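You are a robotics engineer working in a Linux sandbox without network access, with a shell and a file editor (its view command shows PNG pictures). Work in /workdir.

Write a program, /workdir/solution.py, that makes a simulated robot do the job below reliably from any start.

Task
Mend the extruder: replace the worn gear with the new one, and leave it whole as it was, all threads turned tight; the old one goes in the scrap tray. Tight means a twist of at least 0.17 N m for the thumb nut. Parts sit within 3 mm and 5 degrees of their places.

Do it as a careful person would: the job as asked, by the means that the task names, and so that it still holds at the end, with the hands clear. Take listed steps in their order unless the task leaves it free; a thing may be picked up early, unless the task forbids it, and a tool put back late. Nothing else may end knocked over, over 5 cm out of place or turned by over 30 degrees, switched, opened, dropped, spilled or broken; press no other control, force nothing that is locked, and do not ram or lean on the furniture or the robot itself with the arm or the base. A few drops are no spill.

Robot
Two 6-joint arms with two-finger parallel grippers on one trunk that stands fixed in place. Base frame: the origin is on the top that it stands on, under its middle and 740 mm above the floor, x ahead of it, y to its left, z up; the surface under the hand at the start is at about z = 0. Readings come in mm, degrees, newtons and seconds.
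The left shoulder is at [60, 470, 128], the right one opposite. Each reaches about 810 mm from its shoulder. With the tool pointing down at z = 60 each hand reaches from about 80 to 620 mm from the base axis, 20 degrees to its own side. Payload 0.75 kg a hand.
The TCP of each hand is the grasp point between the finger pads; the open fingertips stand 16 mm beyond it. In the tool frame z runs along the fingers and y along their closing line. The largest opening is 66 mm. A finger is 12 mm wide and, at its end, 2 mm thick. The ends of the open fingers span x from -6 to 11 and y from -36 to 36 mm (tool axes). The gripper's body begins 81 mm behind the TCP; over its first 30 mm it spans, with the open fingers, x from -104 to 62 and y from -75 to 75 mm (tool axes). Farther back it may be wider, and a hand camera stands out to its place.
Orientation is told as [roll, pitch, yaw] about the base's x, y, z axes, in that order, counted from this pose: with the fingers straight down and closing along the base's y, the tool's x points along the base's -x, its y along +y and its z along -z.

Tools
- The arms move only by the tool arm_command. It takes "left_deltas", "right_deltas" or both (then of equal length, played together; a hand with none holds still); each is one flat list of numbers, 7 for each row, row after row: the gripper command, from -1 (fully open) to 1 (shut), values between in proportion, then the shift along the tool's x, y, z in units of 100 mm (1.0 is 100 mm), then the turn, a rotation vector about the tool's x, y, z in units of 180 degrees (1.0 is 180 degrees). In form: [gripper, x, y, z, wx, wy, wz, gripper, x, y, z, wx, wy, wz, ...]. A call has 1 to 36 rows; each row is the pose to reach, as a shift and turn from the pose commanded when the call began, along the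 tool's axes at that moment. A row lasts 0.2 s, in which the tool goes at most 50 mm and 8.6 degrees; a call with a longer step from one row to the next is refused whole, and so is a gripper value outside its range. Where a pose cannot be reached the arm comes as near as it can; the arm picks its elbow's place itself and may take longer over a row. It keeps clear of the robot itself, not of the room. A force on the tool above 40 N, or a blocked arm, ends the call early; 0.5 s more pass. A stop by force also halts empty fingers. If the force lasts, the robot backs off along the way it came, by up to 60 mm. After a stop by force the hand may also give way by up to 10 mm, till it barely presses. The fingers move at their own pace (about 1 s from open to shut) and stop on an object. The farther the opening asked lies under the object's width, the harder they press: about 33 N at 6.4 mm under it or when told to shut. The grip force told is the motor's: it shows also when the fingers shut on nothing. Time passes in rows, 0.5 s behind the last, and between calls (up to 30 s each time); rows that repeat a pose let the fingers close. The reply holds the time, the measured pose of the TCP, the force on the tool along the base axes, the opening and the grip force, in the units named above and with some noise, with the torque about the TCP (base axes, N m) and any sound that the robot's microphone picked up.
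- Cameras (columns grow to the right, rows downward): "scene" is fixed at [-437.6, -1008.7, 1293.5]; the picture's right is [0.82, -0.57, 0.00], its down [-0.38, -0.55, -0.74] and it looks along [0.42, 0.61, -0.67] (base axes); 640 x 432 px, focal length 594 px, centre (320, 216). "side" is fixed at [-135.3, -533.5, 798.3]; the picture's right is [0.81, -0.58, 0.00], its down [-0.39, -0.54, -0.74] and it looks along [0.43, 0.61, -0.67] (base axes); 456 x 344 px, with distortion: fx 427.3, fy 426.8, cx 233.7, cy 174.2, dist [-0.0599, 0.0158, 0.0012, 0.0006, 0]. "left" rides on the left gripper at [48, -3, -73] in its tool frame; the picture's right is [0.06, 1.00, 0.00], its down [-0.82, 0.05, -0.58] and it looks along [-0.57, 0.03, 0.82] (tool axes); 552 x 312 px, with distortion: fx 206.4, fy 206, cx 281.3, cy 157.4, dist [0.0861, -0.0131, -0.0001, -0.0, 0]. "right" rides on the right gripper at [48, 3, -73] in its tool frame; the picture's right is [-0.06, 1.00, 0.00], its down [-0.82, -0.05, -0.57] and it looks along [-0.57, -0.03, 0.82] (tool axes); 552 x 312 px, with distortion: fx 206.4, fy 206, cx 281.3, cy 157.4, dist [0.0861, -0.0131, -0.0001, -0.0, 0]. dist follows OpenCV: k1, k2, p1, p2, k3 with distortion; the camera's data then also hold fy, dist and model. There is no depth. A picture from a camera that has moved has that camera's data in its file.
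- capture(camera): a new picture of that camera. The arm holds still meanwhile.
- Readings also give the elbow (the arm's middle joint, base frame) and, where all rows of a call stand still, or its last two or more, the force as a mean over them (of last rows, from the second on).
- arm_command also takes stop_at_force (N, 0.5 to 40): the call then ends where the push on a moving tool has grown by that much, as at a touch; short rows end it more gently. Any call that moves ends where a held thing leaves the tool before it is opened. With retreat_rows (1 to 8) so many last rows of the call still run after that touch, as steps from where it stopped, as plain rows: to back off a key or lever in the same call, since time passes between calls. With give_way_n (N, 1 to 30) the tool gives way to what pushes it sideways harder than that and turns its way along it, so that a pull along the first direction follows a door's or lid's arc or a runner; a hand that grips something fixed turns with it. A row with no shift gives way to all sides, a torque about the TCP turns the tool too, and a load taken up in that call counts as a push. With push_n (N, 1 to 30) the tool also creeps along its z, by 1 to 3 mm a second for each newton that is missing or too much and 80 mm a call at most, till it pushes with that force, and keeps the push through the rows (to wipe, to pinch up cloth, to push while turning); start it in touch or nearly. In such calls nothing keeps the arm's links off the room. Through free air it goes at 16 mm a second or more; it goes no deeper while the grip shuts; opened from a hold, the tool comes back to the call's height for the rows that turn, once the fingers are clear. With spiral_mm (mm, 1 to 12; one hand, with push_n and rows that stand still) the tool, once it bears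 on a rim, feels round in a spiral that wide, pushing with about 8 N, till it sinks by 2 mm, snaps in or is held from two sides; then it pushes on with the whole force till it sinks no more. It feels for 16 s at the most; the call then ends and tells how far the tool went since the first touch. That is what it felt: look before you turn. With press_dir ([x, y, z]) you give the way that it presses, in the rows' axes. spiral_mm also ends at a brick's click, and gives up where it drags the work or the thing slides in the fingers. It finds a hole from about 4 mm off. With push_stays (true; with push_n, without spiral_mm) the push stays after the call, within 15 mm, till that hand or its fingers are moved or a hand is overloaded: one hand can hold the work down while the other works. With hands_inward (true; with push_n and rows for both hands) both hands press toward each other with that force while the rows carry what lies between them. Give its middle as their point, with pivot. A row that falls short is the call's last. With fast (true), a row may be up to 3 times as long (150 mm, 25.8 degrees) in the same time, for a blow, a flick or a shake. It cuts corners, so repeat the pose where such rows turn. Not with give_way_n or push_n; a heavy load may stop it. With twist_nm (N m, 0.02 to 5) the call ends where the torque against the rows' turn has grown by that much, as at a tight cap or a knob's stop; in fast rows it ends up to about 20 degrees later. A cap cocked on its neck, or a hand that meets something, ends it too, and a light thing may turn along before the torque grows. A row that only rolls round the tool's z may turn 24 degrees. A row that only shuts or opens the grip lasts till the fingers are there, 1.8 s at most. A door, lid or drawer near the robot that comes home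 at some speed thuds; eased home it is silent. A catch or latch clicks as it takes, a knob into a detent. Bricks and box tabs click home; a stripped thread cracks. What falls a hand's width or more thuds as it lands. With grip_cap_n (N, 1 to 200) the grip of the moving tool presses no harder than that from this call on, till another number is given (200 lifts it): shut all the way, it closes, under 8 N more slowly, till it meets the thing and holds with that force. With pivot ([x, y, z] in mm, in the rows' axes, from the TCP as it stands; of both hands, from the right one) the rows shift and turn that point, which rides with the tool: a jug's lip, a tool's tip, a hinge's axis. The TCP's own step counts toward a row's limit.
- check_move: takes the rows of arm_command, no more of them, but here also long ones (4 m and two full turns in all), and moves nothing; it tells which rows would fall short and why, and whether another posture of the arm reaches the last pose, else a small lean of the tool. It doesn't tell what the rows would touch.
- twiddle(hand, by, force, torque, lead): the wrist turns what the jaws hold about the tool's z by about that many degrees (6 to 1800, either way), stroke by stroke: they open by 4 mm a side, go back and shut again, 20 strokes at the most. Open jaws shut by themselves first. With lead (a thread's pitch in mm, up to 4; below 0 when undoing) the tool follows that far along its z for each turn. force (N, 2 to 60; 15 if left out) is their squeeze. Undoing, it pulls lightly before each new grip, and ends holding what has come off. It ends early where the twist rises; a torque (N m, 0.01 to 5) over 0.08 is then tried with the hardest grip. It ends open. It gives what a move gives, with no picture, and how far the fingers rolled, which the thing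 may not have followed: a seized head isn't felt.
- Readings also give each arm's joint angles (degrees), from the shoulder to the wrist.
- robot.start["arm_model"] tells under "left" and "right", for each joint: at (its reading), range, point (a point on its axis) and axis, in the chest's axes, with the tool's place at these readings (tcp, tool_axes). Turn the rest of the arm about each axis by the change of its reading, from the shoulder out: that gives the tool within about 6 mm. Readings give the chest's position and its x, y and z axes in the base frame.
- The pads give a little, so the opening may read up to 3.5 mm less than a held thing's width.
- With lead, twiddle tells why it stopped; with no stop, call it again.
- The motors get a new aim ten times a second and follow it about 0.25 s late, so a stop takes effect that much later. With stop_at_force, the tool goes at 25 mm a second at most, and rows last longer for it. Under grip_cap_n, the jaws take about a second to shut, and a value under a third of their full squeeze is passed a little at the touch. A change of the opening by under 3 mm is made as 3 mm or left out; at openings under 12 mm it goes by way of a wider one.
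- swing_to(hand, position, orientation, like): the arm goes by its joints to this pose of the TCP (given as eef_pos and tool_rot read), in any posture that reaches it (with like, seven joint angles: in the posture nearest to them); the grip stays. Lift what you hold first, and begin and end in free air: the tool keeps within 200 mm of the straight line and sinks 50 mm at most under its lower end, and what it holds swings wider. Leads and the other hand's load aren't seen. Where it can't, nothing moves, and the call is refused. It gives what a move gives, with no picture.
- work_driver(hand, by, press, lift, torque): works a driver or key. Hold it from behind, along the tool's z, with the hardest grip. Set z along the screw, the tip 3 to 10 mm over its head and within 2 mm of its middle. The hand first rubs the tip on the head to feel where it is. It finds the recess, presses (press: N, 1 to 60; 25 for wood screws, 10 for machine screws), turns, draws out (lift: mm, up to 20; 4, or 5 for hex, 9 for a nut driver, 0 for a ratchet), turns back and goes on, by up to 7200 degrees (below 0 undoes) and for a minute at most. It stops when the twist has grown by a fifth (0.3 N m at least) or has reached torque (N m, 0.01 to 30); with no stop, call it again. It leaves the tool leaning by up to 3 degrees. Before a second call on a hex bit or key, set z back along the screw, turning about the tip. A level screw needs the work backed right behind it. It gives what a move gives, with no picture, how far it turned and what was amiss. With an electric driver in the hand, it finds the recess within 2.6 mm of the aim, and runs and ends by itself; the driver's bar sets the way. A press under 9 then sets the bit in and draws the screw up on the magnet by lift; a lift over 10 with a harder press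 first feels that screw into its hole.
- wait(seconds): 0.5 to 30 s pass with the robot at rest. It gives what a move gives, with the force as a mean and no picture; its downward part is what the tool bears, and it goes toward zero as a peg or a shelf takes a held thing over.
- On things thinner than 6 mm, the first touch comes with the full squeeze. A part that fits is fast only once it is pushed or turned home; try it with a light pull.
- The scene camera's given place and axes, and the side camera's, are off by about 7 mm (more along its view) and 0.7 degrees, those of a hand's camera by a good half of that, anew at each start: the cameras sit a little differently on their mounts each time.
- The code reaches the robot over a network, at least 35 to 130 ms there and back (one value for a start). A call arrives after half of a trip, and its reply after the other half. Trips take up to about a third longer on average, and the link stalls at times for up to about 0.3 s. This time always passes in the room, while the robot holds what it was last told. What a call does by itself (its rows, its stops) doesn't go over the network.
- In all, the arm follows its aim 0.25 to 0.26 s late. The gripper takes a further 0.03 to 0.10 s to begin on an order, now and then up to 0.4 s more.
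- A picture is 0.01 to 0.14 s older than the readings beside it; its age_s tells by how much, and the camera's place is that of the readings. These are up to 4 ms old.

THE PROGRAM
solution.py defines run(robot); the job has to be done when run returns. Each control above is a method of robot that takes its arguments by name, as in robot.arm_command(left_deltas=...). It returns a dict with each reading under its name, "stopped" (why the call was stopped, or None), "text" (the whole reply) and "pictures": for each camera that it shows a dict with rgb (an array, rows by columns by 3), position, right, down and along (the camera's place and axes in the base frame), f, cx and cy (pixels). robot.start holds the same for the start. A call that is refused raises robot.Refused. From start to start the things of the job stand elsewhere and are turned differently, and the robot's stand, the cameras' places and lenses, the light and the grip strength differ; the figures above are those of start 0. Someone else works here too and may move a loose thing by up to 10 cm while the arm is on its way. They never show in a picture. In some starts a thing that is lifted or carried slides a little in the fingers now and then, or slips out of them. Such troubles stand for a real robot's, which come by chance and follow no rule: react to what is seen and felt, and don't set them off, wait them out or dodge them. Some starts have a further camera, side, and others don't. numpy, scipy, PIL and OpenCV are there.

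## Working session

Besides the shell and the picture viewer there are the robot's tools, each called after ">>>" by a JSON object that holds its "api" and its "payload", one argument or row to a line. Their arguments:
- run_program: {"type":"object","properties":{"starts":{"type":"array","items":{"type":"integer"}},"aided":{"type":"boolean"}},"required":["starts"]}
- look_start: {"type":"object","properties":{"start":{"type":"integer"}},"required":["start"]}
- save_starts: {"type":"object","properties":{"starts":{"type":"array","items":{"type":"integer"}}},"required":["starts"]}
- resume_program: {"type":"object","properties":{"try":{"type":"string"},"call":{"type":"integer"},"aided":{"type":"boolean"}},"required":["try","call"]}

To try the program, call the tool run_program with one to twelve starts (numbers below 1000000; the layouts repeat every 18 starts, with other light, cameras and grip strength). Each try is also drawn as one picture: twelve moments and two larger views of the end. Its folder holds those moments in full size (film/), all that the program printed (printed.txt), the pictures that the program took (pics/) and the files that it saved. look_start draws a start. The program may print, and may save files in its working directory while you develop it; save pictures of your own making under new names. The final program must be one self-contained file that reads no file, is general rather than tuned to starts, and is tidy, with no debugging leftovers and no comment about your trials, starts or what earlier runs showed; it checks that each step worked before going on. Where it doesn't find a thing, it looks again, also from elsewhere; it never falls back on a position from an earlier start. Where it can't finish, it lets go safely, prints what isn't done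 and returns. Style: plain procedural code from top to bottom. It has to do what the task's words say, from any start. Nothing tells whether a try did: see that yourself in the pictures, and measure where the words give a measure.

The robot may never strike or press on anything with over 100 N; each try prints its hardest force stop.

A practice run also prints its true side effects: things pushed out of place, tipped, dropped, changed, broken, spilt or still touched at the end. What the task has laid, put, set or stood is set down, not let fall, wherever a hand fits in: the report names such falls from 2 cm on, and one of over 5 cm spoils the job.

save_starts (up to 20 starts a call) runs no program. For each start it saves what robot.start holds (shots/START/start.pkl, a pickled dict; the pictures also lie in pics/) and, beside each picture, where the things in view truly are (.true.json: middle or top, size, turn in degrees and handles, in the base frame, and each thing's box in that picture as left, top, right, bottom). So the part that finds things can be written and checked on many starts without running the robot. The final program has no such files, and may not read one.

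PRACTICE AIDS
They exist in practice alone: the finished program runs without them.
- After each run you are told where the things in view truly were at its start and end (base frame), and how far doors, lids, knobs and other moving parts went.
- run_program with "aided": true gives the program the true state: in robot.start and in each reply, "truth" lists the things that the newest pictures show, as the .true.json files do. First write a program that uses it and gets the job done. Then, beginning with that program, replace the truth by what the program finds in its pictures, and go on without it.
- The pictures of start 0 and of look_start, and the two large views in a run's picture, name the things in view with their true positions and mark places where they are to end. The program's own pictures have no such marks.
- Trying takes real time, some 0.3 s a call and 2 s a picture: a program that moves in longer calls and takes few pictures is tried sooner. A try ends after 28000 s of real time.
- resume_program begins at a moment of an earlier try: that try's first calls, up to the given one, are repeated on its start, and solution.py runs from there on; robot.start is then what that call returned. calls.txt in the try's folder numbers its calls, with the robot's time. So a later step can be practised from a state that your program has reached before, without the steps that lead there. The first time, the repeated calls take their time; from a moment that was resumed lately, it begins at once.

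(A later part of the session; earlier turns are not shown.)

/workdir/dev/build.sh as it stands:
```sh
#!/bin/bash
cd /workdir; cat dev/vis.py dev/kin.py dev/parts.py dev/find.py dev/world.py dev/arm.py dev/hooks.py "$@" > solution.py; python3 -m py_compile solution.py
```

```bash
cd /workdir; cat dev/parts.py dev/world.py dev/arm.py dev/hooks.py
```

```text
# ---------------------------------------------------------------- the things
# The extruder's frame: origin on the table under its middle, x along the base plate. A part's frame has the same
# axes when the part is fitted, and its origin at the bottom of the part where the fingers take it.

STUD_A, STUD_B, SHAFT, PIN, POST = (-66.0, 0.0), (42.0, 16.0), (-25.0, 0.0), (6.8, 0.0), (42.0, -16.0)
FRAME = [slab(-89.7, 89.7, -51.8, 51.8, 0, 9.4, 0.01, "base"), slab(-79.9, 66.1, -28, 28, 48.7, 54.8, 0.01, "deck"),
         slab(-72, 60, -20, 20, 9.4, 48.7, 0.01, "base", edges=False), disc(*SHAFT, 7.25, 57.5, 65.5, "brass"),
         disc(*SHAFT, 3, 65.5, 101, "steel", edges=False), disc(*STUD_A, 9, 55, 80, "deck", edges=False),
         disc(*STUD_A, 2.5, 80, 97, "steel", edges=False), disc(*STUD_B, 2.5, 79, 97, "steel", edges=False),
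         disc(*STUD_B, 4, 55, 79.1, "steel", edges=False), disc(*POST, 4, 55, 79.1, "steel", edges=False)]
GEAR = dict(size=20, period=0, home=(*PIN, 57.5), entry=19.5, tip=11.5, width=12.5, opening=30, yaws=(0, 180))
NUT = dict(shape=[disc(0, 0, 11.5, 0, 12.9, "brass"), disc(0, 0, 3.2, 13, 13, "hole")], size=11, period=0,
           entry=11, tip=4.5, width=22.5, opening=36, yaws=(90, 270))

# size: how far its edges spread; period: of its outline in yaw, 0 if round; home: its place in the extruder;
# entry: how high over that it meets its pins; tip: the height of the fingertips on it; width and opening: of the
# jaws; yaws: those of the tool that leave the fingers room in the extruder.
KINDS = {
    "extruder": dict(shape=FRAME, size=50, period=360),
    "scrap tray": dict(shape=[slab(-80, 80, -80, 80, 16, 16, 12, "red")], size=25, period=90),
    "spares tray": dict(shape=[slab(-80, 80, -80, 80, 16, 16, 12, "tray")], size=25, period=90),
    "knob": dict(shape=[disc(0, 0, 13.65, 0, 17, "green")], size=13, period=0, home=(*SHAFT, 90.3), entry=10.7,
                 tip=4, width=26.7, opening=42, yaws=(90, 270)),
    "nut A": dict(NUT, home=(*STUD_A, 86)),
    "nut B": dict(NUT, home=(*STUD_B, 86)),
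    "cover": dict(shape=[slab(-66.05, 68.05, -26, 26, 0, 6, 8.3, "orange", [(18.8, 0, 13.8)])], size=35, period=360,
                  home=(-12, 0, 80), entry=21, tip=1, width=51, opening=64, yaws=(0, 180)),
    "lever": dict(shape=[slab(-9, 9, -28.8, 47, 0, 11.9, 5.3, "blue"), slab(-21, -6, 15, 27, 9.9, 11.9, 0.01, "blue"),
                         disc(-18.3, 21, 8, 2.9, 9.5, "white")], size=16, period=360, home=(42, -21, 67.1),
                  entry=30, tip=2, width=17, opening=34, yaws=(90, 270)),
    "worn gear": dict(GEAR, shape=[disc(0, 0, 23, 0, 8, "brown", pitch=4.5),
                                   disc(0, 0, 6.7, 8, 21.7, "brown", edges=False)]),
    "new gear": dict(GEAR, shape=[disc(0, 0, 20.8, 8, 8, "white", pitch=4.5), disc(0, 0, 6.7, 8, 21.7, "brass"),
                                  disc(0, 0, 2.9, 21.8, 21.8, "hole")]),
}
# ---------------------------------------------------------------- what is known
# One Kalman filter holds the errors of each arm's readings (joint offsets, a shift of its base, a turn of its
# camera) and the place and yaw of each thing that stands on the table.

from types import SimpleNamespace
S = SimpleNamespace()
SIDE = {"left": 1, "right": -1}
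ARM_DOUBT = [0.8, 0.4, 0.4, 2.0, 2.2, 2.6, 4.5, 2.0, 1.0, 0.3, 0.3, 0.3]

def begin(robot):
    start = robot.start
    S.robot, S.now, S.chest, S.arm, S.thing = robot, dict(start), np.array(start["chest position"]), {}, {}
    for k, hand in enumerate(SIDE):
        pic, aim = start["pictures"][hand], read_tool(start, hand)
        mount, _ = fit_mount([(pic, start[hand + "_width"])], inv(aim) @ camera_frame(pic))
        S.arm[hand] = SimpleNamespace(model=start["arm_model"][hand], mount=mount, aim=aim, grip=-1.0, q=None,
                                      slots=np.arange(12) + 12 * k)
    for k, (name, kind) in enumerate(KINDS.items()):
        state = "fitted" if "home" in kind and name != "new gear" else "unseen"
        S.thing[name] = SimpleNamespace(**kind, state=state, floor=0.0, play=np.eye(4), slots=np.arange(3) + 24 + 3 * k)
    S.leaflet = np.zeros(GRID.shape[:2], np.float32)
    S.x = np.zeros(24 + 3 * len(KINDS))
    S.P = np.diag(np.r_[ARM_DOUBT, ARM_DOUBT, np.ones(3 * len(KINDS))] ** 2)
    read_joints()

def read_joints():
    for hand, arm in S.arm.items():
        q = solve(arm.model, S.chest, read_tool(S.now, hand), np.array(S.now[hand + "_joint angles"])[JOINTS])
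        if arm.q is not None:
            moved = np.minimum(np.abs(q - arm.q), 30)
            loosen(arm.slots[:9], np.sqrt(np.r_[moved * [1, 1, 1, 4, 4, 2] * 1e-4, [0.001 * moved[:3].sum()] * 3]))
        arm.q = q

def loosen(slots, by):
    S.P[slots, slots] += np.square(by)

def bias(hand):
    return S.x[S.arm[hand].slots[:6]]

def tool(hand, x=None):
    """Where the tool truly is, as far as the looks tell."""
    arm = S.arm[hand]
    error = (S.x if x is None else x)[arm.slots]
    return chain(arm.model, S.chest + error[6:9], arm.q + error[:6])[0]

def camera(hand, x=None):
    arm = S.arm[hand]
    return tool(hand, x) @ frame(spin((S.x if x is None else x)[arm.slots[9:]])) @ arm.mount

def pose(name, x=None):
    thing = S.thing[name]
    if thing.state in ("fitted", "placed"):
        return home(name, x) @ thing.play
    if thing.state in SIDE:
        return tool(thing.state, x) @ thing.hold
    a, b, yaw = (S.x if x is None else x)[thing.slots]
    return flat(a, b, thing.floor, yaw)

def home(name, x=None):
    return pose("extruder", x) @ flat(*S.thing[name].home)

def yaw_of(T):
    return np.degrees(np.arctan2(T[1, 0], T[0, 0]))

def lay(name, T, mm, degrees, floor=0.0):
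    """Take a thing to lie about there, whatever was known of it."""
    thing = S.thing[name]
    thing.state, thing.floor = "loose", floor
    S.x[thing.slots] = *T[:2, 3], yaw_of(T)
    S.P[thing.slots], S.P[:, thing.slots] = 0, 0
    loosen(thing.slots, [mm, mm, degrees])

def shape_of(name):
    """A thing's slabs; the extruder's include those of its fitted parts."""
    if name != "extruder":
        return S.thing[name].shape
    shape = list(FRAME)
    for part in S.thing.values():
        if part.state == "fitted":
            x, y, z = part.home + part.play[:3, 3]
            shape += [dict(s, c=s["c"] + [x, y], z=(s["z"][0] + z, s["z"][1] + z),
                           holes=[(a + x, b + y, r) for a, b, r in s["holes"]],
                           edges=s["edges"] and s["tone"] not in ("brown", "hole")) for s in part.shape]
    return shape

def in_view(view, name):
    """The bodies as the camera should see them, the named one first."""
    others = [n for n, t in S.thing.items() if n != name and t.state not in ("fitted", "unseen") and "tray" not in n]
    back = inv(camera(view["hand"]))
    return [(shape_of(n), back @ pose(n)) for n in [name] + others]

def look(hand):
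    pic = S.robot.capture(camera=hand)["pictures"][hand]
    return dict(make_view(pic, S.arm[hand].mount, S.now[hand + "_width"]), hand=hand)

def middle(name):
    return np.array([0, 0, 70.0 if name == "extruder" else S.thing[name].shape[0]["z"][1]])

def model_doubt(name, T):
    """What a fit of this thing may be off by, however well its edges agree."""
    eye = inv(T)[:3, 3] - middle(name)
    size, C = S.thing[name].size, np.zeros((6, 6))
    C[:3, :3] = 0.12 ** 2 * np.eye(3) + np.outer(eye, eye) * (0.12 / size) ** 2
    C[3:, 3:] = np.diag(np.square([200 / size ** 2, 200 / size ** 2, 4 / size]))
    return C

def slopes(hand, name, x):
    """A thing as the camera should see it, and how that changes with each entry of the filter."""
    seen = lambda y: inv(camera(hand, y)) @ pose(name, y)
    T, H = seen(x), np.zeros((6, len(x)))
    for k in np.r_[S.arm[hand].slots, S.thing[name].slots]:
        H[:, k] = change(T, seen(x + 0.01 * (np.arange(len(x)) == k)), middle(name)) / 0.01
    return T, H

def match(view, name):
    """Fit a thing that stands on the table to a picture, starting from where it should be."""
    thing, centre = S.thing[name], middle(name)
    ground = "tray" if thing.floor else "table"
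    T, H = slopes(view["hand"], name, S.x)
    C = H @ S.P @ H.T + model_doubt(name, T)
    bodies = in_view(view, name)
    blur = np.sqrt(np.trace(C[:3, :3])) * view["pic"]["f"] / np.linalg.norm(carry(T, centre))
    if blur > 2:
        turn = min(int(np.sqrt(C[5, 5]) * 0.8), 6) if thing.period else 0
        found = seek_body(view, bodies, int(min(2.5 * blur + 4, 50)), 3 * np.arange(-turn, turn + 1), centre, ground)
        bodies[0] = (bodies[0][0], found)
    fit = fit_body(view, bodies, T, C, centre, ground)
    fit["ok"] = fit["good"] > 0.55 and fit["count"] >= 12 and fit["surprise"] < 7
    note(view, name, fit, fit["ok"], T)
    return fit

def observe(view, name):
    """Learn from a picture of a thing. True if it is there, False if it plainly isn't, else None."""
    fit, x = match(view, name), S.x
    if not fit["ok"]:
        return False if fit["edges"] >= 25 and (fit["good"] < 0.4 or fit["surprise"] >= 7) else None
    for _ in range(2):
        T, H = slopes(view["hand"], name, x)
        noise = model_doubt(name, T)
        K = S.P @ H.T @ np.linalg.inv(H @ S.P @ H.T + noise)
        x = S.x + K @ (change(T, fit["T"], middle(name)) + H @ (x - S.x))
    keep = np.eye(len(x)) - K @ H
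    S.x, S.P = x, keep @ S.P @ keep.T + K @ (noise + fit["doubt"]) @ K.T
    return True

def observe_held(view, name):
    """Fit a part in the fingers to a picture. Tells whether it was seen there."""
    hand, part, centre = view["hand"], S.thing[name], middle(name)
    back = inv(camera(hand)) @ tool(hand)
    A = np.kron(np.eye(2), part.hold[:3, :3])
    C = A.T @ np.diag(np.square([1.5, 0.4, 0.7, 0.4, 1.5, 0.7])) @ A
    bodies = in_view(view, name)
    fit = fit_body(view, bodies, back @ part.hold, C, centre, "table", (8, 5, 3, 2, 1.5))
    ok = fit["good"] > 0.5 and fit["count"] >= 12
    note(view, name, fit, ok, back @ part.hold)
    if ok:
        part.hold = inv(back) @ fit["T"]
    return ok

def guesses(view, cam, name):
    """Poses of a thing that the colours in a picture suggest, with their scores."""
    thing = S.thing[name]
    if name == "extruder":
        cover = S.thing["cover"]
        if cover.state != "fitted":
            return spots(view, cam, FRAME[:1], 0, 180)
        return [(score, T @ inv(flat(*cover.home))) for score, T in spots(view, cam, cover.shape, 80, 180)]
    found = []
    for score, T in spots(view, cam, thing.shape, 0, thing.period, 6):
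        others = [n for n, t in S.thing.items() if n != name and t.state == "loose"]
        near = [n for n in others if np.linalg.norm(gap(T, pose(n))[:2]) < (75 if "tray" in n else 15)]
        trays = [n for n in near if "tray" in n]
        if len(near) == len(trays) and S.leaflet[cell(T[:2, 3])] < 20:
            found.append((score + 0.3 * bool(trays), raised(T, 4.0 * bool(trays))))
    return sorted(found, key=lambda item: -item[0])

def search(view, name):
    """Look for a thing in the whole of a hand's picture."""
    before, best = (S.x.copy(), S.P.copy(), S.thing[name].state, S.thing[name].floor), (0, None)
    for score, T in guesses(view, camera(view["hand"]), name)[:3]:
        for turn in (0, 180) if S.thing[name].period == 360 else (0,):
            if score > 0.2:
                lay(name, T @ flat(0, 0, 0, turn), 8, 5, T[2, 3])
                fit = match(view, name)
                if fit["ok"] and fit["good"] * fit["count"] > best[0]:
                    best = (fit["good"] * fit["count"], pose(name))
    S.x, S.P, S.thing[name].state, S.thing[name].floor = before
    if best[0]:
        lay(name, best[1], 8, 5, best[1][2, 3])
        return observe(view, name)
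    return False
# ---------------------------------------------------------------- the arms

TIP = 16.3
STIFF = np.array([1e9, 4.0, 4.0, 1e9, 2.5, 1e9])
PLAY = np.array([0.15, 0.35, 0.28, 0.1, 0.14, 0.1])

def width(hand):
    return S.now[hand + "_width"]

def play(hand, poses, **options):
    """Run rows through poses given as the arm reads them."""
    arm = S.arm[hand]
    for k in range(0, len(poses), 36):
        rows = []
        for T in poses[k:k + 36]:
            D = inv(arm.aim) @ T
            rows += [arm.grip, *(D[:3, 3] / 100), *(turn_of(D) / 180)]
        reply = command(hand, rows, T, **options)
        if reply["stopped"] or reply["short"]:
            break
    return reply

def command(hand, rows, end, **options):
    reply = S.robot.arm_command(**{hand + "_deltas": [float(v) for v in rows]}, **options)
    S.now.update(reply)
    read_joints()
    reply["short"] = "out of reach" in reply["text"]
    yielded = reply["stopped"] or reply["short"] or "push_n" in options or "give_way_n" in options
    S.arm[hand].aim = read_tool(S.now, hand) if yielded else end
    trace(hand, options, reply)
    mind_grip(hand, reply)
    return reply

def true_joints(hand, T):
    arm = S.arm[hand]
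    return solve(arm.model, S.chest + S.x[arm.slots[6:9]], T, arm.q + bias(hand))

def move(hand, T, mm=30.0, **options):
    """Go straight to a true pose, turning the way round that the wrist allows."""
    arm = S.arm[hand]
    q = true_joints(hand, T) - bias(hand)
    g = gap(arm.aim, chain(arm.model, S.chest, q)[0])
    if abs(q[5]) > 180:
        g[3:] -= 360 * unit(g[3:])
    n = int(max(np.linalg.norm(g[:3]) / mm, np.linalg.norm(g[3:]) / 8.0)) + 1
    path = [frame(spin(g[3:] * t) @ arm.aim[:3, :3], arm.aim[:3, 3] + g[:3] * t) for t in np.arange(1, n + 1) / n]
    return play(hand, path + path[-1:], **options)

def shift(hand, by, mm=5.0, **options):
    """Shift the aim along the base's axes."""
    aim, n = S.arm[hand].aim, int(np.linalg.norm(by) / mm) + 1
    return play(hand, [frame(p=np.multiply(by, min(k, n) / n)) @ aim for k in range(1, n + 2)], **options)

def roll(hand, by, rise=0.0, **options):
    """Turn about the tool's axis; above zero is the way that tightens."""
    arm, n = S.arm[hand], int(abs(by) / 22) + 1
    rows = [v for t in np.arange(1, n + 1) / n for v in (arm.grip, 0, 0, -rise * t / 100, 0, 0, by * t / 180)]
    return command(hand, rows, arm.aim @ flat(0, 0, -rise, by), **options)

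def lag(hand):
    """How far each motor's aim lies ahead of its joint, from the torque that it tells."""
    J = chain(S.arm[hand].model, S.chest, S.arm[hand].q)[1]
    F = np.array(S.now[hand + "_wrist_force"])
    M = np.array(S.now[hand + "_moment"]) + np.cross([0, 0, 0.2], F)
    return -(np.degrees(J[:3]).T @ F / 1000 + J[3:].T @ M) / STIFF

def coax(hand, T):
    """One step toward T, with each joint's aim led by what its friction takes."""
    arm = S.arm[hand]
    weight = np.array([1, 1, 0.6, 0.8, 0.8, 1.0])
    A = chain(arm.model, S.chest, arm.q + bias(hand))[1] * weight[:, None]
    want = np.linalg.solve(A.T @ A + np.diag([0.3, 1.5, 1.0, 0.1, 0.1, 0.01]), A.T @ (weight * gap(tool(hand), T)))
    ahead = np.where(STIFF < 10, PLAY * np.clip(want / 0.08, -1, 1) - lag(hand), 0)
    aimed = solve(arm.model, S.chest, arm.aim, arm.q)
    return play(hand, [chain(arm.model, S.chest, aimed + want + 0.7 * ahead)[0]] * 3)

def settle(hand, T, across=0.5, along=1.0, tries=10):
    """Work the joints through their friction till the tool stands at T."""
    for k in range(tries + 1):
        g = gap(tool(hand), T)
        if np.hypot(*g[:2]) < across and abs(g[2]) < along and np.abs(g[3:]).max() < 0.8:
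            return True
        if k < tries:
            coax(hand, T)
    return False

def open_to(hand, mm, **options):
    arm = S.arm[hand]
    arm.grip = float(np.clip(1 - mm / 33.0, -1, 1))
    return play(hand, [arm.aim], **options)

def upright(x, y, tip_z, yaw):
    """The tool pointing down with its fingertips there."""
    return flat(x, y, tip_z + TIP, yaw) @ frame(DOWN)

def tips(hand):
    return carry(tool(hand), [0, 0, TIP])
import pickle as _pk, base64 as _b64, zlib as _zl
_n = [0]; _log = []; _truth = {}
np.set_printoptions(suppress=True, linewidth=220, precision=1)
def log(*a):
    if not _log: _log.append(open('log.txt', 'w'))
    print(*a, file=_log[0], flush=True)
def trace(hand, kw, r):
    t = tips(hand)
    if S.thing['extruder'].state == 'loose': t = carry(inv(pose('extruder')), t)
    extra = [l for l in r['text'].split('\n') if not l.startswith(('left_', 'right_', 'time', 'chest', 'left joints', 'right joints'))]
    log(f"{r['time']:.1f} {hand[0]}", t, 'F', np.array(r[hand + '_wrist_force']), 'Mz', r[hand + '_moment'][2], 'q6 %.0f' % S.arm[hand].q[5], 'w', r[hand + '_width'], kw or '', r['stopped'] or '', extra or '')
def _state():
    return {k: v for k, v in vars(S).items() if k not in ('robot', 'now')}, {k: v for k, v in S.now.items() if k not in ('pictures', 'arm_model')}
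def note(view, name, fit, ok, prior):
    if 'k' not in view:
        _n[0] += 1; view['k'] = _n[0]; view['fits'] = []; view['state'] = _pk.dumps(_state())
    d = change(prior, fit['T'], middle(name)) if name in S.thing else np.zeros(6)
    log(f"  v{view['k']} {name} {'ok' if ok else 'NO'} good {fit['good']:.2f} n {fit['count']} sur {fit.get('surprise', 0):.1f} d", d)
    view['fits'].append({k: (v if k != 'e' else dict(P=v['P'])) for k, v in fit.items() if k in ('T', 'e', 'hit', 'good', 'count')})
    h = view['hand']
    _pk.dump(dict(tag=name, hand=h, pic=view['pic'], mount=S.arm[h].mount if h in S.arm else None, width=width(h) if h in S.arm else 0, fits=view['fits'], state=view['state']), open(f"v{view['k']:03d}.pkl", 'wb'))
def snap(hand, tag='snap'):
    v = look(hand); note(v, tag, dict(T=np.eye(4), good=0, count=0), True, np.eye(4)); return v
def checkpoint(label):
    log('==', label, S.now['time']); _pk.dump(_state(), open(f'state_{label}.pkl', 'wb'))
def restore(robot, blob):
    a, now = _pk.loads(_zl.decompress(_b64.b64decode(blob))); vars(S).update(a); S.robot = robot; S.now = dict(now); S.now.update(robot.start); read_joints()
def truth(hand='scene'):
    r = S.robot.capture(camera=hand)
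    out = {t['name'] + ('2' if t['name'] == 'thumb nut' and sum(u['name'] == 'thumb nut' for u in r['truth'][:i]) else ''): t for i, t in enumerate(r.get('truth', [])) if 'centre' in t}
    log('   truth', [(n, t['centre'], t['yaw'], t['tilt']) for n, t in out.items() if 'leaflet' not in n and 'tray' not in n])
    return out
```

```bash
cd /workdir; cat dev/vis.py dev/kin.py dev/find.py
```

```text
import numpy as np, cv2
from scipy.ndimage import gaussian_filter1d
from scipy.spatial.transform import Rotation as Rot

# ---------------------------------------------------------------- frames

def frame(R=None, p=(0, 0, 0)):
    T = np.eye(4)
    T[:3, :3] = np.eye(3) if R is None else R
    T[:3, 3] = p
    return T

def spin(w):
    return Rot.from_rotvec(np.asarray(w, float), degrees=True).as_matrix()

def turn_of(R):
    return Rot.from_matrix(R[:3, :3]).as_rotvec(degrees=True)

def flat(x, y, z, yaw=0.0):
    return frame(spin([0, 0, yaw]), [x, y, z])

def raised(T, mm):
    return frame(p=[0, 0, mm]) @ T

def inv(T):
    return frame(T[:3, :3].T, -T[:3, :3].T @ T[:3, 3])

def carry(T, P):
    return np.asarray(P, float) @ T[:3, :3].T + T[:3, 3]

def unit(v):
    return v / (np.linalg.norm(v, axis=-1, keepdims=True) + 1e-12)

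def pixels(pic, xy):
    k1, k2, p1, p2, k3 = pic.get("dist", (0, 0, 0, 0, 0))
    x, y = xy[..., 0], xy[..., 1]
    r2 = np.minimum(x * x + y * y, 3.0)
    k = 1 + r2 * (k1 + r2 * (k2 + r2 * k3))
    u = x * k + 2 * p1 * x * y + p2 * (r2 + 2 * x * x)
    v = y * k + p1 * (r2 + 2 * y * y) + 2 * p2 * x * y
    return np.stack([pic["f"] * u + pic["cx"], pic.get("fy", pic["f"]) * v + pic["cy"]], -1)

def plane(Q):
    return Q[..., :2] / np.maximum(Q[..., 2:], 5.0)

def sample(img, uv):
    uv = uv.astype(np.float32)
    return cv2.remap(img, uv[..., 0], uv[..., 1], cv2.INTER_LINEAR, borderMode=cv2.BORDER_REPLICATE)

# ---------------------------------------------------------------- shapes

TONES = {"table": (170, 140, 100), "base": (62, 63, 66), "deck": (108, 108, 112), "hole": (70, 42, 14), "black": (25, 25, 27),
         "orange": (185, 85, 28), "green": (45, 125, 50), "brass": (165, 128, 36), "blue": (35, 70, 150),
         "steel": (150, 148, 148), "white": (195, 188, 182), "brown": (95, 75, 55), "tray": (105, 105, 110),
         "red": (165, 35, 35)}

def slab(x0, x1, y0, y1, z0, z1, r, tone, holes=(), edges=True, pitch=0.0):
    """An upright prism with round corners. pitch: that of the teeth on its rim."""
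    return dict(c=np.array([x0 + x1, y0 + y1]) / 2, h=np.array([x1 - x0, y1 - y0]) / 2 - r, r=r, z=(z0, z1),
                tone=tone, holes=holes, edges=edges, pitch=pitch)

def disc(x, y, r, z0, z1, tone, **more):
    return slab(x - r, x + r, y - r, y + r, z0, z1, r, tone, **more)

def inside(s, xy):
    q = np.maximum(np.abs(xy - s["c"]) - s["h"], 0)
    ok = (q * q).sum(-1) <= s["r"] ** 2
    for x, y, r in s["holes"]:
        ok &= (xy[..., 0] - x) ** 2 + (xy[..., 1] - y) ** 2 > r * r
    return ok

def rim_pattern(s, gap):
    """Places round a slab: the corner or side that each lies on, and its outward normal."""
    place, normal = [], []
    for k in range(4):
        corner = np.array([(1, 1), (-1, 1), (-1, -1), (1, -1)][k], float)
        before = np.array([(1, -1), (1, 1), (-1, 1), (-1, -1)][k], float)
        n = int(np.linalg.norm((corner - before) * s["h"]) / gap)
        for t in (np.arange(n) + 0.5) / max(n, 1):
            place.append(before + t * (corner - before))
            normal.append(k * np.pi / 2)
        n = int(round(s["r"] * np.pi / 2 / gap * 1.5))
        for t in (np.arange(n) + 0.5) / max(n, 1):
            place.append(corner)
            normal.append((k + t) * np.pi / 2)
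    return np.array(place).reshape(-1, 2), np.c_[np.cos(normal), np.sin(normal)]

def outline(s, eye, gap, like=None):
    like = like or s
    place, normal = rim_pattern(like, gap)
    rings = [(s["c"] + place * s["h"] + s["r"] * normal, normal)]
    for (x, y, r), (_, _, r0) in zip(s["holes"], like["holes"]):
        a = np.linspace(0, 2 * np.pi, int(9 * r0 / gap) + 4, endpoint=False)
        n = np.c_[np.cos(a), np.sin(a)]
        rings.append(([x, y] + r * n, n))
    P, D = [], []
    for xy, n in rings:
        for z in set(s["z"]):
            P.append(np.c_[xy, np.full(len(xy), z)])
            D.append(np.c_[-n[:, 1], n[:, 0], np.zeros(len(n))])
    count = int((like["z"][1] - like["z"][0]) / gap * 1.5)
    zs = np.linspace(*s["z"], count + 2)[1:-1]
    for corner in {tuple(np.array(k) * (like["h"] > 0.01)) for k in ((1, 1), (-1, 1), (-1, -1), (1, -1))}:
        c = s["c"] + corner * s["h"]
        d = eye[:2] - c
        for side in (-1, 1):
            a = np.arctan2(d[1], d[0]) + side * np.arccos(min(1, s["r"] / (np.hypot(*d) + 1e-9)))
            P.append(np.c_[np.tile(c + s["r"] * np.array([np.cos(a), np.sin(a)]), (count, 1)), zs])
            D.append(np.tile([0, 0, 1.0], (count, 1)))
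    return np.vstack(P), np.vstack(D)

def cast(bodies, xy):
    """Which face each sight line meets first: twice the slab's number, plus one for its side; -2 for none."""
    rays = np.c_[xy, np.ones(len(xy))]
    best, label, k = np.full(len(xy), 1e9), np.full(len(xy), -2), 0
    for shape, T in bodies:
        eye, d = inv(T)[:3, 3], rays @ T[:3, :3]
        dz = np.where(np.abs(d[:, 2]) < 1e-6, 1e-6, d[:, 2])
        for s in shape:
            mid = np.r_[s["c"], np.mean(s["z"])] - eye
            reach = np.linalg.norm(np.r_[s["h"] + s["r"], (s["z"][1] - s["z"][0]) / 2])
            near = np.flatnonzero(np.linalg.norm(np.cross(unit(d), mid), axis=1) < reach)
            zs = np.linspace(s["z"][1], s["z"][0], int((s["z"][1] - s["z"][0]) / 1.5) + 2)
            t = (zs - eye[2]) / dz[near, None]
            t = np.where(inside(s, eye[:2] + t[..., None] * d[near, None, :2]) & (t > 0), t, 1e9)
            first, depth = t.argmin(1), t.min(1)
            hit = depth < best[near]
            best[near[hit]], label[near[hit]] = depth[hit], 2 * k + (first[hit] > 0)
            k += 1
    return label

def model_edges(view, bodies, which, ground="table", gap=None, keep=False):
    """The clean, visible edges of one body, with the colour step that each should show."""
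    shape, T = bodies[which]
    pic, eye = view["pic"], inv(T)[:3, 3]
    px = 1.0 / pic["f"]
    slabs = [s for b, _ in bodies for s in b]
    first = sum(len(b) for b, _ in bodies[:which])
    P, D, own = [], [], []
    for k, s in enumerate(shape):
        if s["edges"]:
            g = gap or 4.5 * px * np.linalg.norm(np.r_[s["c"], s["z"][1]] - eye)
            p, d = outline(s, eye, g)
            P.append(p), D.append(d), own.append(np.full(len(p), first + k))
    P, D, own = np.vstack(P), np.vstack(D), np.concatenate(own)
    index = np.arange(len(P))
    Q = carry(T, P)
    xy = plane(Q)
    along = (plane(carry(T, P + 0.05 * D)) - xy) / 0.05
    smear = np.maximum(np.array([s["pitch"] for s in slabs])[own] * np.linalg.norm(along, axis=1) / px, 3)
    n = unit(np.c_[along[:, 1], -along[:, 0]])
    ok = (Q[:, 2] > 20) & (np.abs(xy) < 1.5).all(1)
    ok &= sample(view["free"], pixels(pic, xy)[None])[0] > 0.99
    index, P, own, xy, n, smear = index[ok], P[ok], own[ok], xy[ok], n[ok], smear[ok]
    probes = np.array([-2.4, -0.5, 0.5, 2.4])
    L = cast(bodies, (xy[:, None] + probes[:, None] * px * n[:, None]).reshape(-1, 2)).reshape(-1, 4)
    tone = np.log(np.array([TONES[s["tone"]] for s in slabs] + [TONES[ground]], float))
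    look = tone[L // 2] - 0.4 * (L % 2)[..., None]
    step = look[:, 2] - look[:, 1]
    ok = (L[:, 1] != L[:, 2]) & ((L[:, 1] // 2 == own) | (L[:, 2] // 2 == own))
    ok &= (np.abs(look[:, 0] - look[:, 1]).max(1) < 0.1) & (np.abs(look[:, 3] - look[:, 2]).max(1) < 0.1)
    mirror = np.array([s["tone"] == "brass" for s in slabs] + [False])[L // 2] & (L % 2 == 1)
    ok &= (np.linalg.norm(step, axis=1) > 0.5) & ~mirror.any(1)
    return dict(P=P[ok], n=n[ok], step=step[ok], smear=smear[ok], own=own[ok] - first, index=index[ok], faces=L[ok])

def edge_scores(view, xy, n, step, smear, offsets):
    pic = view["pic"]
    along = np.c_[-n[:, 1], n[:, 0]] * np.reshape(smear, (-1, 1)) / pic["f"]
    line = xy[:, None] + offsets[:, None] * n[:, None] / pic["f"]
    profile = np.mean([sample(view["rgb"], pixels(pic, line + k * along[:, None])) for k in np.arange(-2, 3) / 5], 0)
    dx = offsets[1] - offsets[0]
    slope = gaussian_filter1d(profile, 0.6 / dx, axis=1, order=1, mode="nearest") / dx
    g = slope / (profile + 12)
    hue = np.linalg.norm(step - step.mean(1, keepdims=True), axis=1, keepdims=True)
    unlit = np.where(hue > np.abs(step.mean(1, keepdims=True)), 1.0, 0.55)
    g = g - unlit[:, None] * g.mean(2, keepdims=True)
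    want = unit(step - unlit * step.mean(1, keepdims=True))
    match = (g * want[:, None]).sum(2)
    score = np.maximum(match, 0) ** 2 / (np.linalg.norm(g, axis=2) + 1e-6)
    return score * sample(view["free"], pixels(pic, line)), slope, profile

def find_edges(view, xy, n, step, smear, reach):
    """For each model edge, how far along its normal (px) the picture has it, and how clearly."""
    offsets = np.arange(-reach - 2.5, reach + 2.51, 0.25)
    score, slope, profile = edge_scores(view, xy, n, step, smear, offsets)
    rows = np.arange(len(xy))
    i = (np.sqrt(score) * np.exp(-0.5 * (offsets / (1.2 * reach)) ** 2))[:, 10:-10].argmax(1) + 10
    strength = score[rows, i]
    seen = unit(profile[rows, i + 6] - profile[rows, i - 6])
    rise = (slope * seen[:, None]).sum(2)
    j = i - 6 + rise[rows[:, None], i[:, None] + np.arange(-6, 7)].argmax(1)
    a, b, c = rise[rows, j - 2], rise[rows, j], rise[rows, j + 2]
    shift = offsets[j] + 0.25 * np.clip((a - c) / np.minimum(a - 2 * b + c, -1e-6), -1, 1)
    weight = np.clip((strength - 0.015) / 0.04, 0, 1) * np.clip(b / 10, 0, 1) * (np.abs(j - i) < 6)
    return shift, weight

def nudge(T, x, centre):
    R = spin(x[3:])
    return T @ frame(R, centre - R @ centre + x[:3])

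def change(A, B, centre):
    """The nudge that takes A to B."""
    D = inv(A) @ B
    return np.r_[carry(D, centre) - centre, turn_of(D)]

def fit_body(view, bodies, prior, doubt, centre, ground, reaches=(5, 3, 2, 1.5)):
    """Move the first body till its edges lie on the picture's. doubt: covariance of a nudge from the prior."""
    shape, f, W = bodies[0][0], view["pic"]["f"], np.linalg.inv(doubt)
    x = change(prior, bodies[0][1], centre)
    for reach in reaches:
        T = nudge(prior, x, centre)
        e = model_edges(view, [(shape, T)] + bodies[1:], 0, ground)
        if len(e["P"]) < 8:
            return dict(T=T, good=0.0, count=0, edges=0, surprise=0.0)
        across = lambda y: f * (plane(carry(nudge(prior, y, centre), e["P"])) * e["n"]).sum(1)
        shift, weight = find_edges(view, plane(carry(T, e["P"])), e["n"], e["step"], e["smear"], reach)
        target = across(x) + shift
        J = np.array([(across(x + 0.01 * d) - across(x)) / 0.01 for d in np.eye(6)]).T
        for scale in np.geomspace(reach, max(0.4, reach / 5), 6):
            r = target - across(x)
            w = weight / (1 + (r / scale) ** 2) ** 2 / max(0.6, scale) ** 2
            H = J.T @ (J * w[:, None]) + W
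            x = x + np.linalg.solve(H, J.T @ (w * r) - W @ x)
    hit = (np.abs(target - across(x)) < 0.8) & (weight > 0.2)
    return dict(T=nudge(prior, x, centre), doubt=np.linalg.inv(H), good=hit.mean(), count=int(hit.sum()),
                edges=len(hit), surprise=np.sqrt(x @ W @ x), e=e, hit=hit)

def seek_body(view, bodies, span, yaws, centre, ground):
    """Coarse search: the shift in the picture and the turn at which a body's edges fit best."""
    (shape, T0), pic = bodies[0], view["pic"]
    best = (-1.0, T0)
    soft = cv2.GaussianBlur(view["log"], (0, 0), 1.3)
    soft = soft - 0.55 * soft.mean(2, keepdims=True)
    grad = np.stack([cv2.Sobel(soft, cv2.CV_32F, 1, 0), cv2.Sobel(soft, cv2.CV_32F, 0, 1)], 2) / 8
    grad = grad * view["free"][..., None, None]
    grad = (grad / (np.sqrt((grad ** 2).sum((2, 3), keepdims=True)) + 0.03)).reshape(*soft.shape[:2], 6)
    grad = np.pad(grad, ((span, span), (span, span), (0, 0)))
    for yaw in yaws:
        T = nudge(T0, np.array([0, 0, 0, 0, 0, yaw], float), centre)
        e = model_edges(view, [(shape, T)] + bodies[1:], 0, ground)
        if len(e["P"]) < 8:
            continue
        uv = np.round(pixels(pic, plane(carry(T, e["P"])))).astype(int)
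        want = unit(e["step"] - 0.55 * e["step"].mean(1, keepdims=True))
        want = (e["n"][:, :, None] * want[:, None]).reshape(-1, 6).astype(np.float32)
        score = sum(np.maximum(grad[v:v + 2 * span + 1, u:u + 2 * span + 1] @ w, 0) ** 2
                    for (u, v), w in zip(uv, want)) / (len(uv) + 10)
        v, u = np.unravel_index(score.argmax(), score.shape)
        if score[v, u] > best[0]:
            mid = carry(T, e["P"]).mean(0)
            xy = plane(mid)
            scale = (pixels(pic, xy + 0.001) - pixels(pic, xy - 0.001)) / 0.002
            best = (score[v, u], frame(p=np.r_[(np.array([u, v]) - span) / scale * mid[2], 0]) @ T)
    return best[1]

FINGER = np.array([[8.75, 0.1, 16.4], [-1.3, -0.1, 16.0], [15.55, 16.7, -19.3], [-18.15, 4.6, -29.1]])

def make_view(pic, mount=None, width=66.0):
    rgb = np.asarray(pic["rgb"], np.float32)
    free = np.zeros(rgb.shape[:2], np.uint8)
    free[3:-3, 3:-3] = 1
    if mount is not None:
        for side in (-1, 1):
            a, b, c, d = FINGER * [1, side, 1] + [0, side * width / 2, 0]
            hub = np.array([21, side * (width / 2 + 8), -38.0])
            path = [b + 1.4 * (d - b), b, a, a + 0.8 * (c - a), hub, hub + [0, side * 45, 0]]
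            path = np.vstack([np.linspace(p, q, 12) for p, q in zip(path, path[1:])])
            uv = np.clip(pixels(pic, plane(carry(inv(mount), path))), -900, 1500)
            edge = pic["cx"] + side * 900
            uv = np.vstack([uv, [edge, uv[-1, 1]], [edge, 900], [uv[0, 0], 900]])
            cv2.fillPoly(free, [np.round(uv).astype(np.int32)], 0)
        free = cv2.erode(free, np.ones((5, 5), np.uint8))
    return dict(pic=pic, rgb=rgb, log=np.log(rgb + 12), free=free.astype(np.float32))

def finger_edges(width):
    P, D, out = [], [], []
    for side in (-1, 1):
        V = FINGER * [1, side, 1] + [0, side * width / 2, 0]
        for a, b, t, sign in ((0, 2, np.linspace(0.04, 0.7, 22), side), (0, 1, np.linspace(0.15, 0.85, 10), -side),
                              (1, 3, np.linspace(0.04, 0.8, 26), -side)):
            P.append(V[a] + t[:, None] * (V[b] - V[a]))
            D.append(np.tile(sign * unit(V[b] - V[a]), (len(t), 1)))
    return np.vstack(P), np.vstack(D)

def fit_mount(pics, guess):
    """The camera's true place on the hand, from the outline of the fingers in (picture, opening) pairs."""
    views = [(make_view(pic), *finger_edges(width)) for pic, width in pics]
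    W = np.diag(1 / np.array([4, 4, 4, 0.5, 0.5, 0.5]) ** 2)
    seen = lambda x, P: plane(carry(inv(nudge(guess, x, np.zeros(3))), P))
    step = np.tile([1.8, 1.6, 1.3], (len(views[0][1]), 1))

    def normals(x, P, D):
        along = unit(seen(x, P + 0.05 * D) - seen(x, P))
        return np.c_[along[:, 1], -along[:, 0]]

    view, P, D = views[0]
    f, n, x = view["pic"]["f"], normals(np.zeros(6), P, D), np.zeros(6)
    offsets = np.arange(-60, 60.1, 0.5)
    score = gaussian_filter1d(np.sqrt(edge_scores(view, seen(x, P), n, step, 3, offsets)[0]), 3, axis=1)
    grid = np.stack(np.meshgrid(*[np.arange(-12, 12.1, 1.0)] * 3), -1).reshape(-1, 3)
    Q = carry(inv(guess), P)
    shift = f * ((plane(Q - grid[:, None]) - plane(Q)) * n).sum(2)
    x[:3] = grid[score[np.arange(len(P)), np.clip(np.round(2 * shift + 120), 0, 240).astype(int)].sum(1).argmax()]
    for reach in (4, 3, 2, 1.5):
        normal = [normals(x, P, D) for _, P, D in views]
        across = lambda y: np.concatenate([f * (seen(y, P) * n).sum(1) for (_, P, _), n in zip(views, normal)])
        shift, weight = np.hstack([find_edges(v, seen(x, P), n, step, 3, reach) for (v, P, _), n in zip(views, normal)])
        target = across(x) + shift
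        J = np.array([(across(x + 0.01 * d) - across(x)) / 0.01 for d in np.eye(6)]).T
        for scale in np.geomspace(reach, 0.4, 5):
            r = target - across(x)
            w = weight / (1 + (r / scale) ** 2) ** 2 / 0.3 ** 2
            x = x + np.linalg.solve(J.T @ (J * w[:, None]) + W, J.T @ (w * r) - W @ x)
    return nudge(guess, x, np.zeros(3)), np.mean((np.abs(target - across(x)) < 0.6) & (weight > 0.2))

def camera_frame(pic):
    return frame(Rot.from_matrix(np.c_[pic["right"], pic["down"], pic["along"]]).as_matrix(), pic["position"])
JOINTS = [0, 1, 3, 4, 5, 6]
DOWN = np.diag([-1.0, 1.0, -1.0])

def read_tool(r, hand):
    return frame(Rot.from_euler("xyz", r[hand + "_tool_rot"], degrees=True).as_matrix() @ DOWN, r[hand + "_eef_pos"])

def chain(model, chest, q):
    """Tool frame and Jacobian (mm and degrees for each degree) at six joint angles."""
    T, axes, points = frame(p=chest), [], []
    for j, angle in zip(JOINTS, q):
        axis, point = unit(np.array(model["axis"][j])), np.array(model["point"][j])
        axes.append(T[:3, :3] @ axis), points.append(carry(T, point))
        R = spin(axis * (angle - model["at"][j]))
        T = T @ frame(R, point - R @ point)
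    T = T @ frame(Rot.from_matrix(np.array(model["tool_axes"]).T).as_matrix(), model["tcp"])
    return T, np.vstack([np.radians(np.cross(axes, T[:3, 3] - np.array(points))).T, np.array(axes).T])

def gap(A, B):
    return np.r_[B[:3, 3] - A[:3, 3], turn_of(B @ inv(A))]

def solve(model, chest, T, q):
    q = np.array(q, float)
    for _ in range(30):
        now, J = chain(model, chest, q)
        step = np.linalg.solve(J.T @ J + 1e-4 * np.eye(6), J.T @ gap(now, T))
        q += step * min(1, 20 / (np.abs(step).max() + 1e-9))
        if np.abs(step).max() < 1e-4:
            break
    return q
# ---------------------------------------------------------------- finding things by colour

CELL = 2.5
GRID = np.stack(np.meshgrid(np.arange(-40, 660, CELL), np.arange(-560, 660, CELL), indexing="ij"), -1)
PALETTE = ("table", "orange", "red", "green", "blue", "brass", "white", "tray", "brown", "base", "black")
COLOUR_AXES = np.array([[1, -1, 0], [0, 1, -1], [0.2, 0.2, 0.2]]).T

def cell(xy):
    index = np.clip(np.round((xy - GRID[0, 0]) / CELL).astype(int), 0, np.array(GRID.shape[:2]) - 1)
    return index[..., 0], index[..., 1]

def from_above(view, cam, z):
    """The picture's log colours on the level plane at z, and where it shows that plane."""
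    Q = carry(inv(cam), np.dstack([GRID, np.full(GRID.shape[:2], z)]))
    uv = np.clip(pixels(view["pic"], plane(Q)), -9, 2000)
    return sample(view["log"], uv), (sample(view["free"], uv) > 0.99) & (Q[..., 2] > 30)

def tone_map(view, cam, z, tone):
    """How surely each cell of that plane has the tone; the table's own colour gives the light."""
    colour, shown = from_above(view, cam, z)
    wood = shown & (colour[..., 0] - colour[..., 2] > 0.2) & (np.abs(colour[..., 0] - colour[..., 1] - 0.15) < 0.25)
    if wood.sum() < 200:
        return np.zeros(shown.shape), shown
    tones = np.log(np.array([TONES[t] for t in PALETTE]) + 12.0)
    colour = (colour[shown] - np.median(colour[wood], 0) + tones[0]) @ COLOUR_AXES
    apart = ((colour[:, None] - tones @ COLOUR_AXES) ** 2).sum(2)
    odds = np.exp((apart.min(1, keepdims=True) - apart) / 0.02)
    sure = np.zeros(shown.shape)
    sure[shown] = odds[:, PALETTE.index(tone)] / odds.sum(1)
    return sure, shown

def spots(view, cam, shape, floor, period, count=3):
    """Where the picture has a top face of this colour and size: (score, pose), the best first."""
    top = [s for s in shape if s["tone"] == shape[0]["tone"]]
    sure, shown = tone_map(view, cam, floor + top[0]["z"][1], top[0]["tone"])
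    n = int((np.linalg.norm(np.abs(top[0]["c"]) + top[0]["h"]) + top[0]["r"] + 25) / CELL)
    cells = CELL * np.stack(np.meshgrid(*[np.arange(-n, n + 1)] * 2, indexing="ij"), -1)
    yaws, scores = np.arange(0, max(period, 1), 7.5), []
    for yaw in yaws:
        face = np.any([inside(s, cells @ spin([0, 0, yaw])[:2, :2]) for s in top], 0).astype(np.float32)
        away = cv2.distanceTransform((1 - face).astype(np.uint8), cv2.DIST_L2, 3) * CELL
        ring = ((away > 7) & (away < 20)).astype(np.float32)
        scores.append(cv2.filter2D(sure - 0.3 * (shown - sure), -1, face / face.sum())
                      - cv2.filter2D(sure, -1, ring / ring.sum()))
    best, yaw, found = np.max(scores, 0), yaws[np.argmax(scores, 0)], []
    for _ in range(count):
        i = np.unravel_index(best.argmax(), best.shape)
        found.append((best[i], flat(*GRID[i], floor, yaw[i])))
        best[np.linalg.norm(GRID - GRID[i], axis=2) < CELL * n] = -1
    return found

def leaflet_heights(view, cam):
    """The big white leaflet as a slope that rises from its outline."""
    white = (tone_map(view, cam, 0, "white")[0] > 0.5).astype(np.uint8)
    _, label, stats, _ = cv2.connectedComponentsWithStats(cv2.morphologyEx(white, cv2.MORPH_CLOSE, np.ones((5, 5))))
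    big = (stats[:, cv2.CC_STAT_AREA] * CELL ** 2 > 4000)[label] & (white > 0)
    hull = np.zeros_like(white)
    if big.any():
        cv2.fillConvexPoly(hull, cv2.convexHull(cv2.findNonZero(big.astype(np.uint8))), 1)
    return np.minimum(2 * CELL * cv2.distanceTransform(hull, cv2.DIST_L2, 3), 270)
```

```bash
cd /workdir; dev/build.sh dev/job.py; wc -l solution.py; df -h /workdir | tail -1; du -sh runs
```

```text
1246 solution.py
/dev/vda        252G  2.3G   79G   3% /
830M	runs
```

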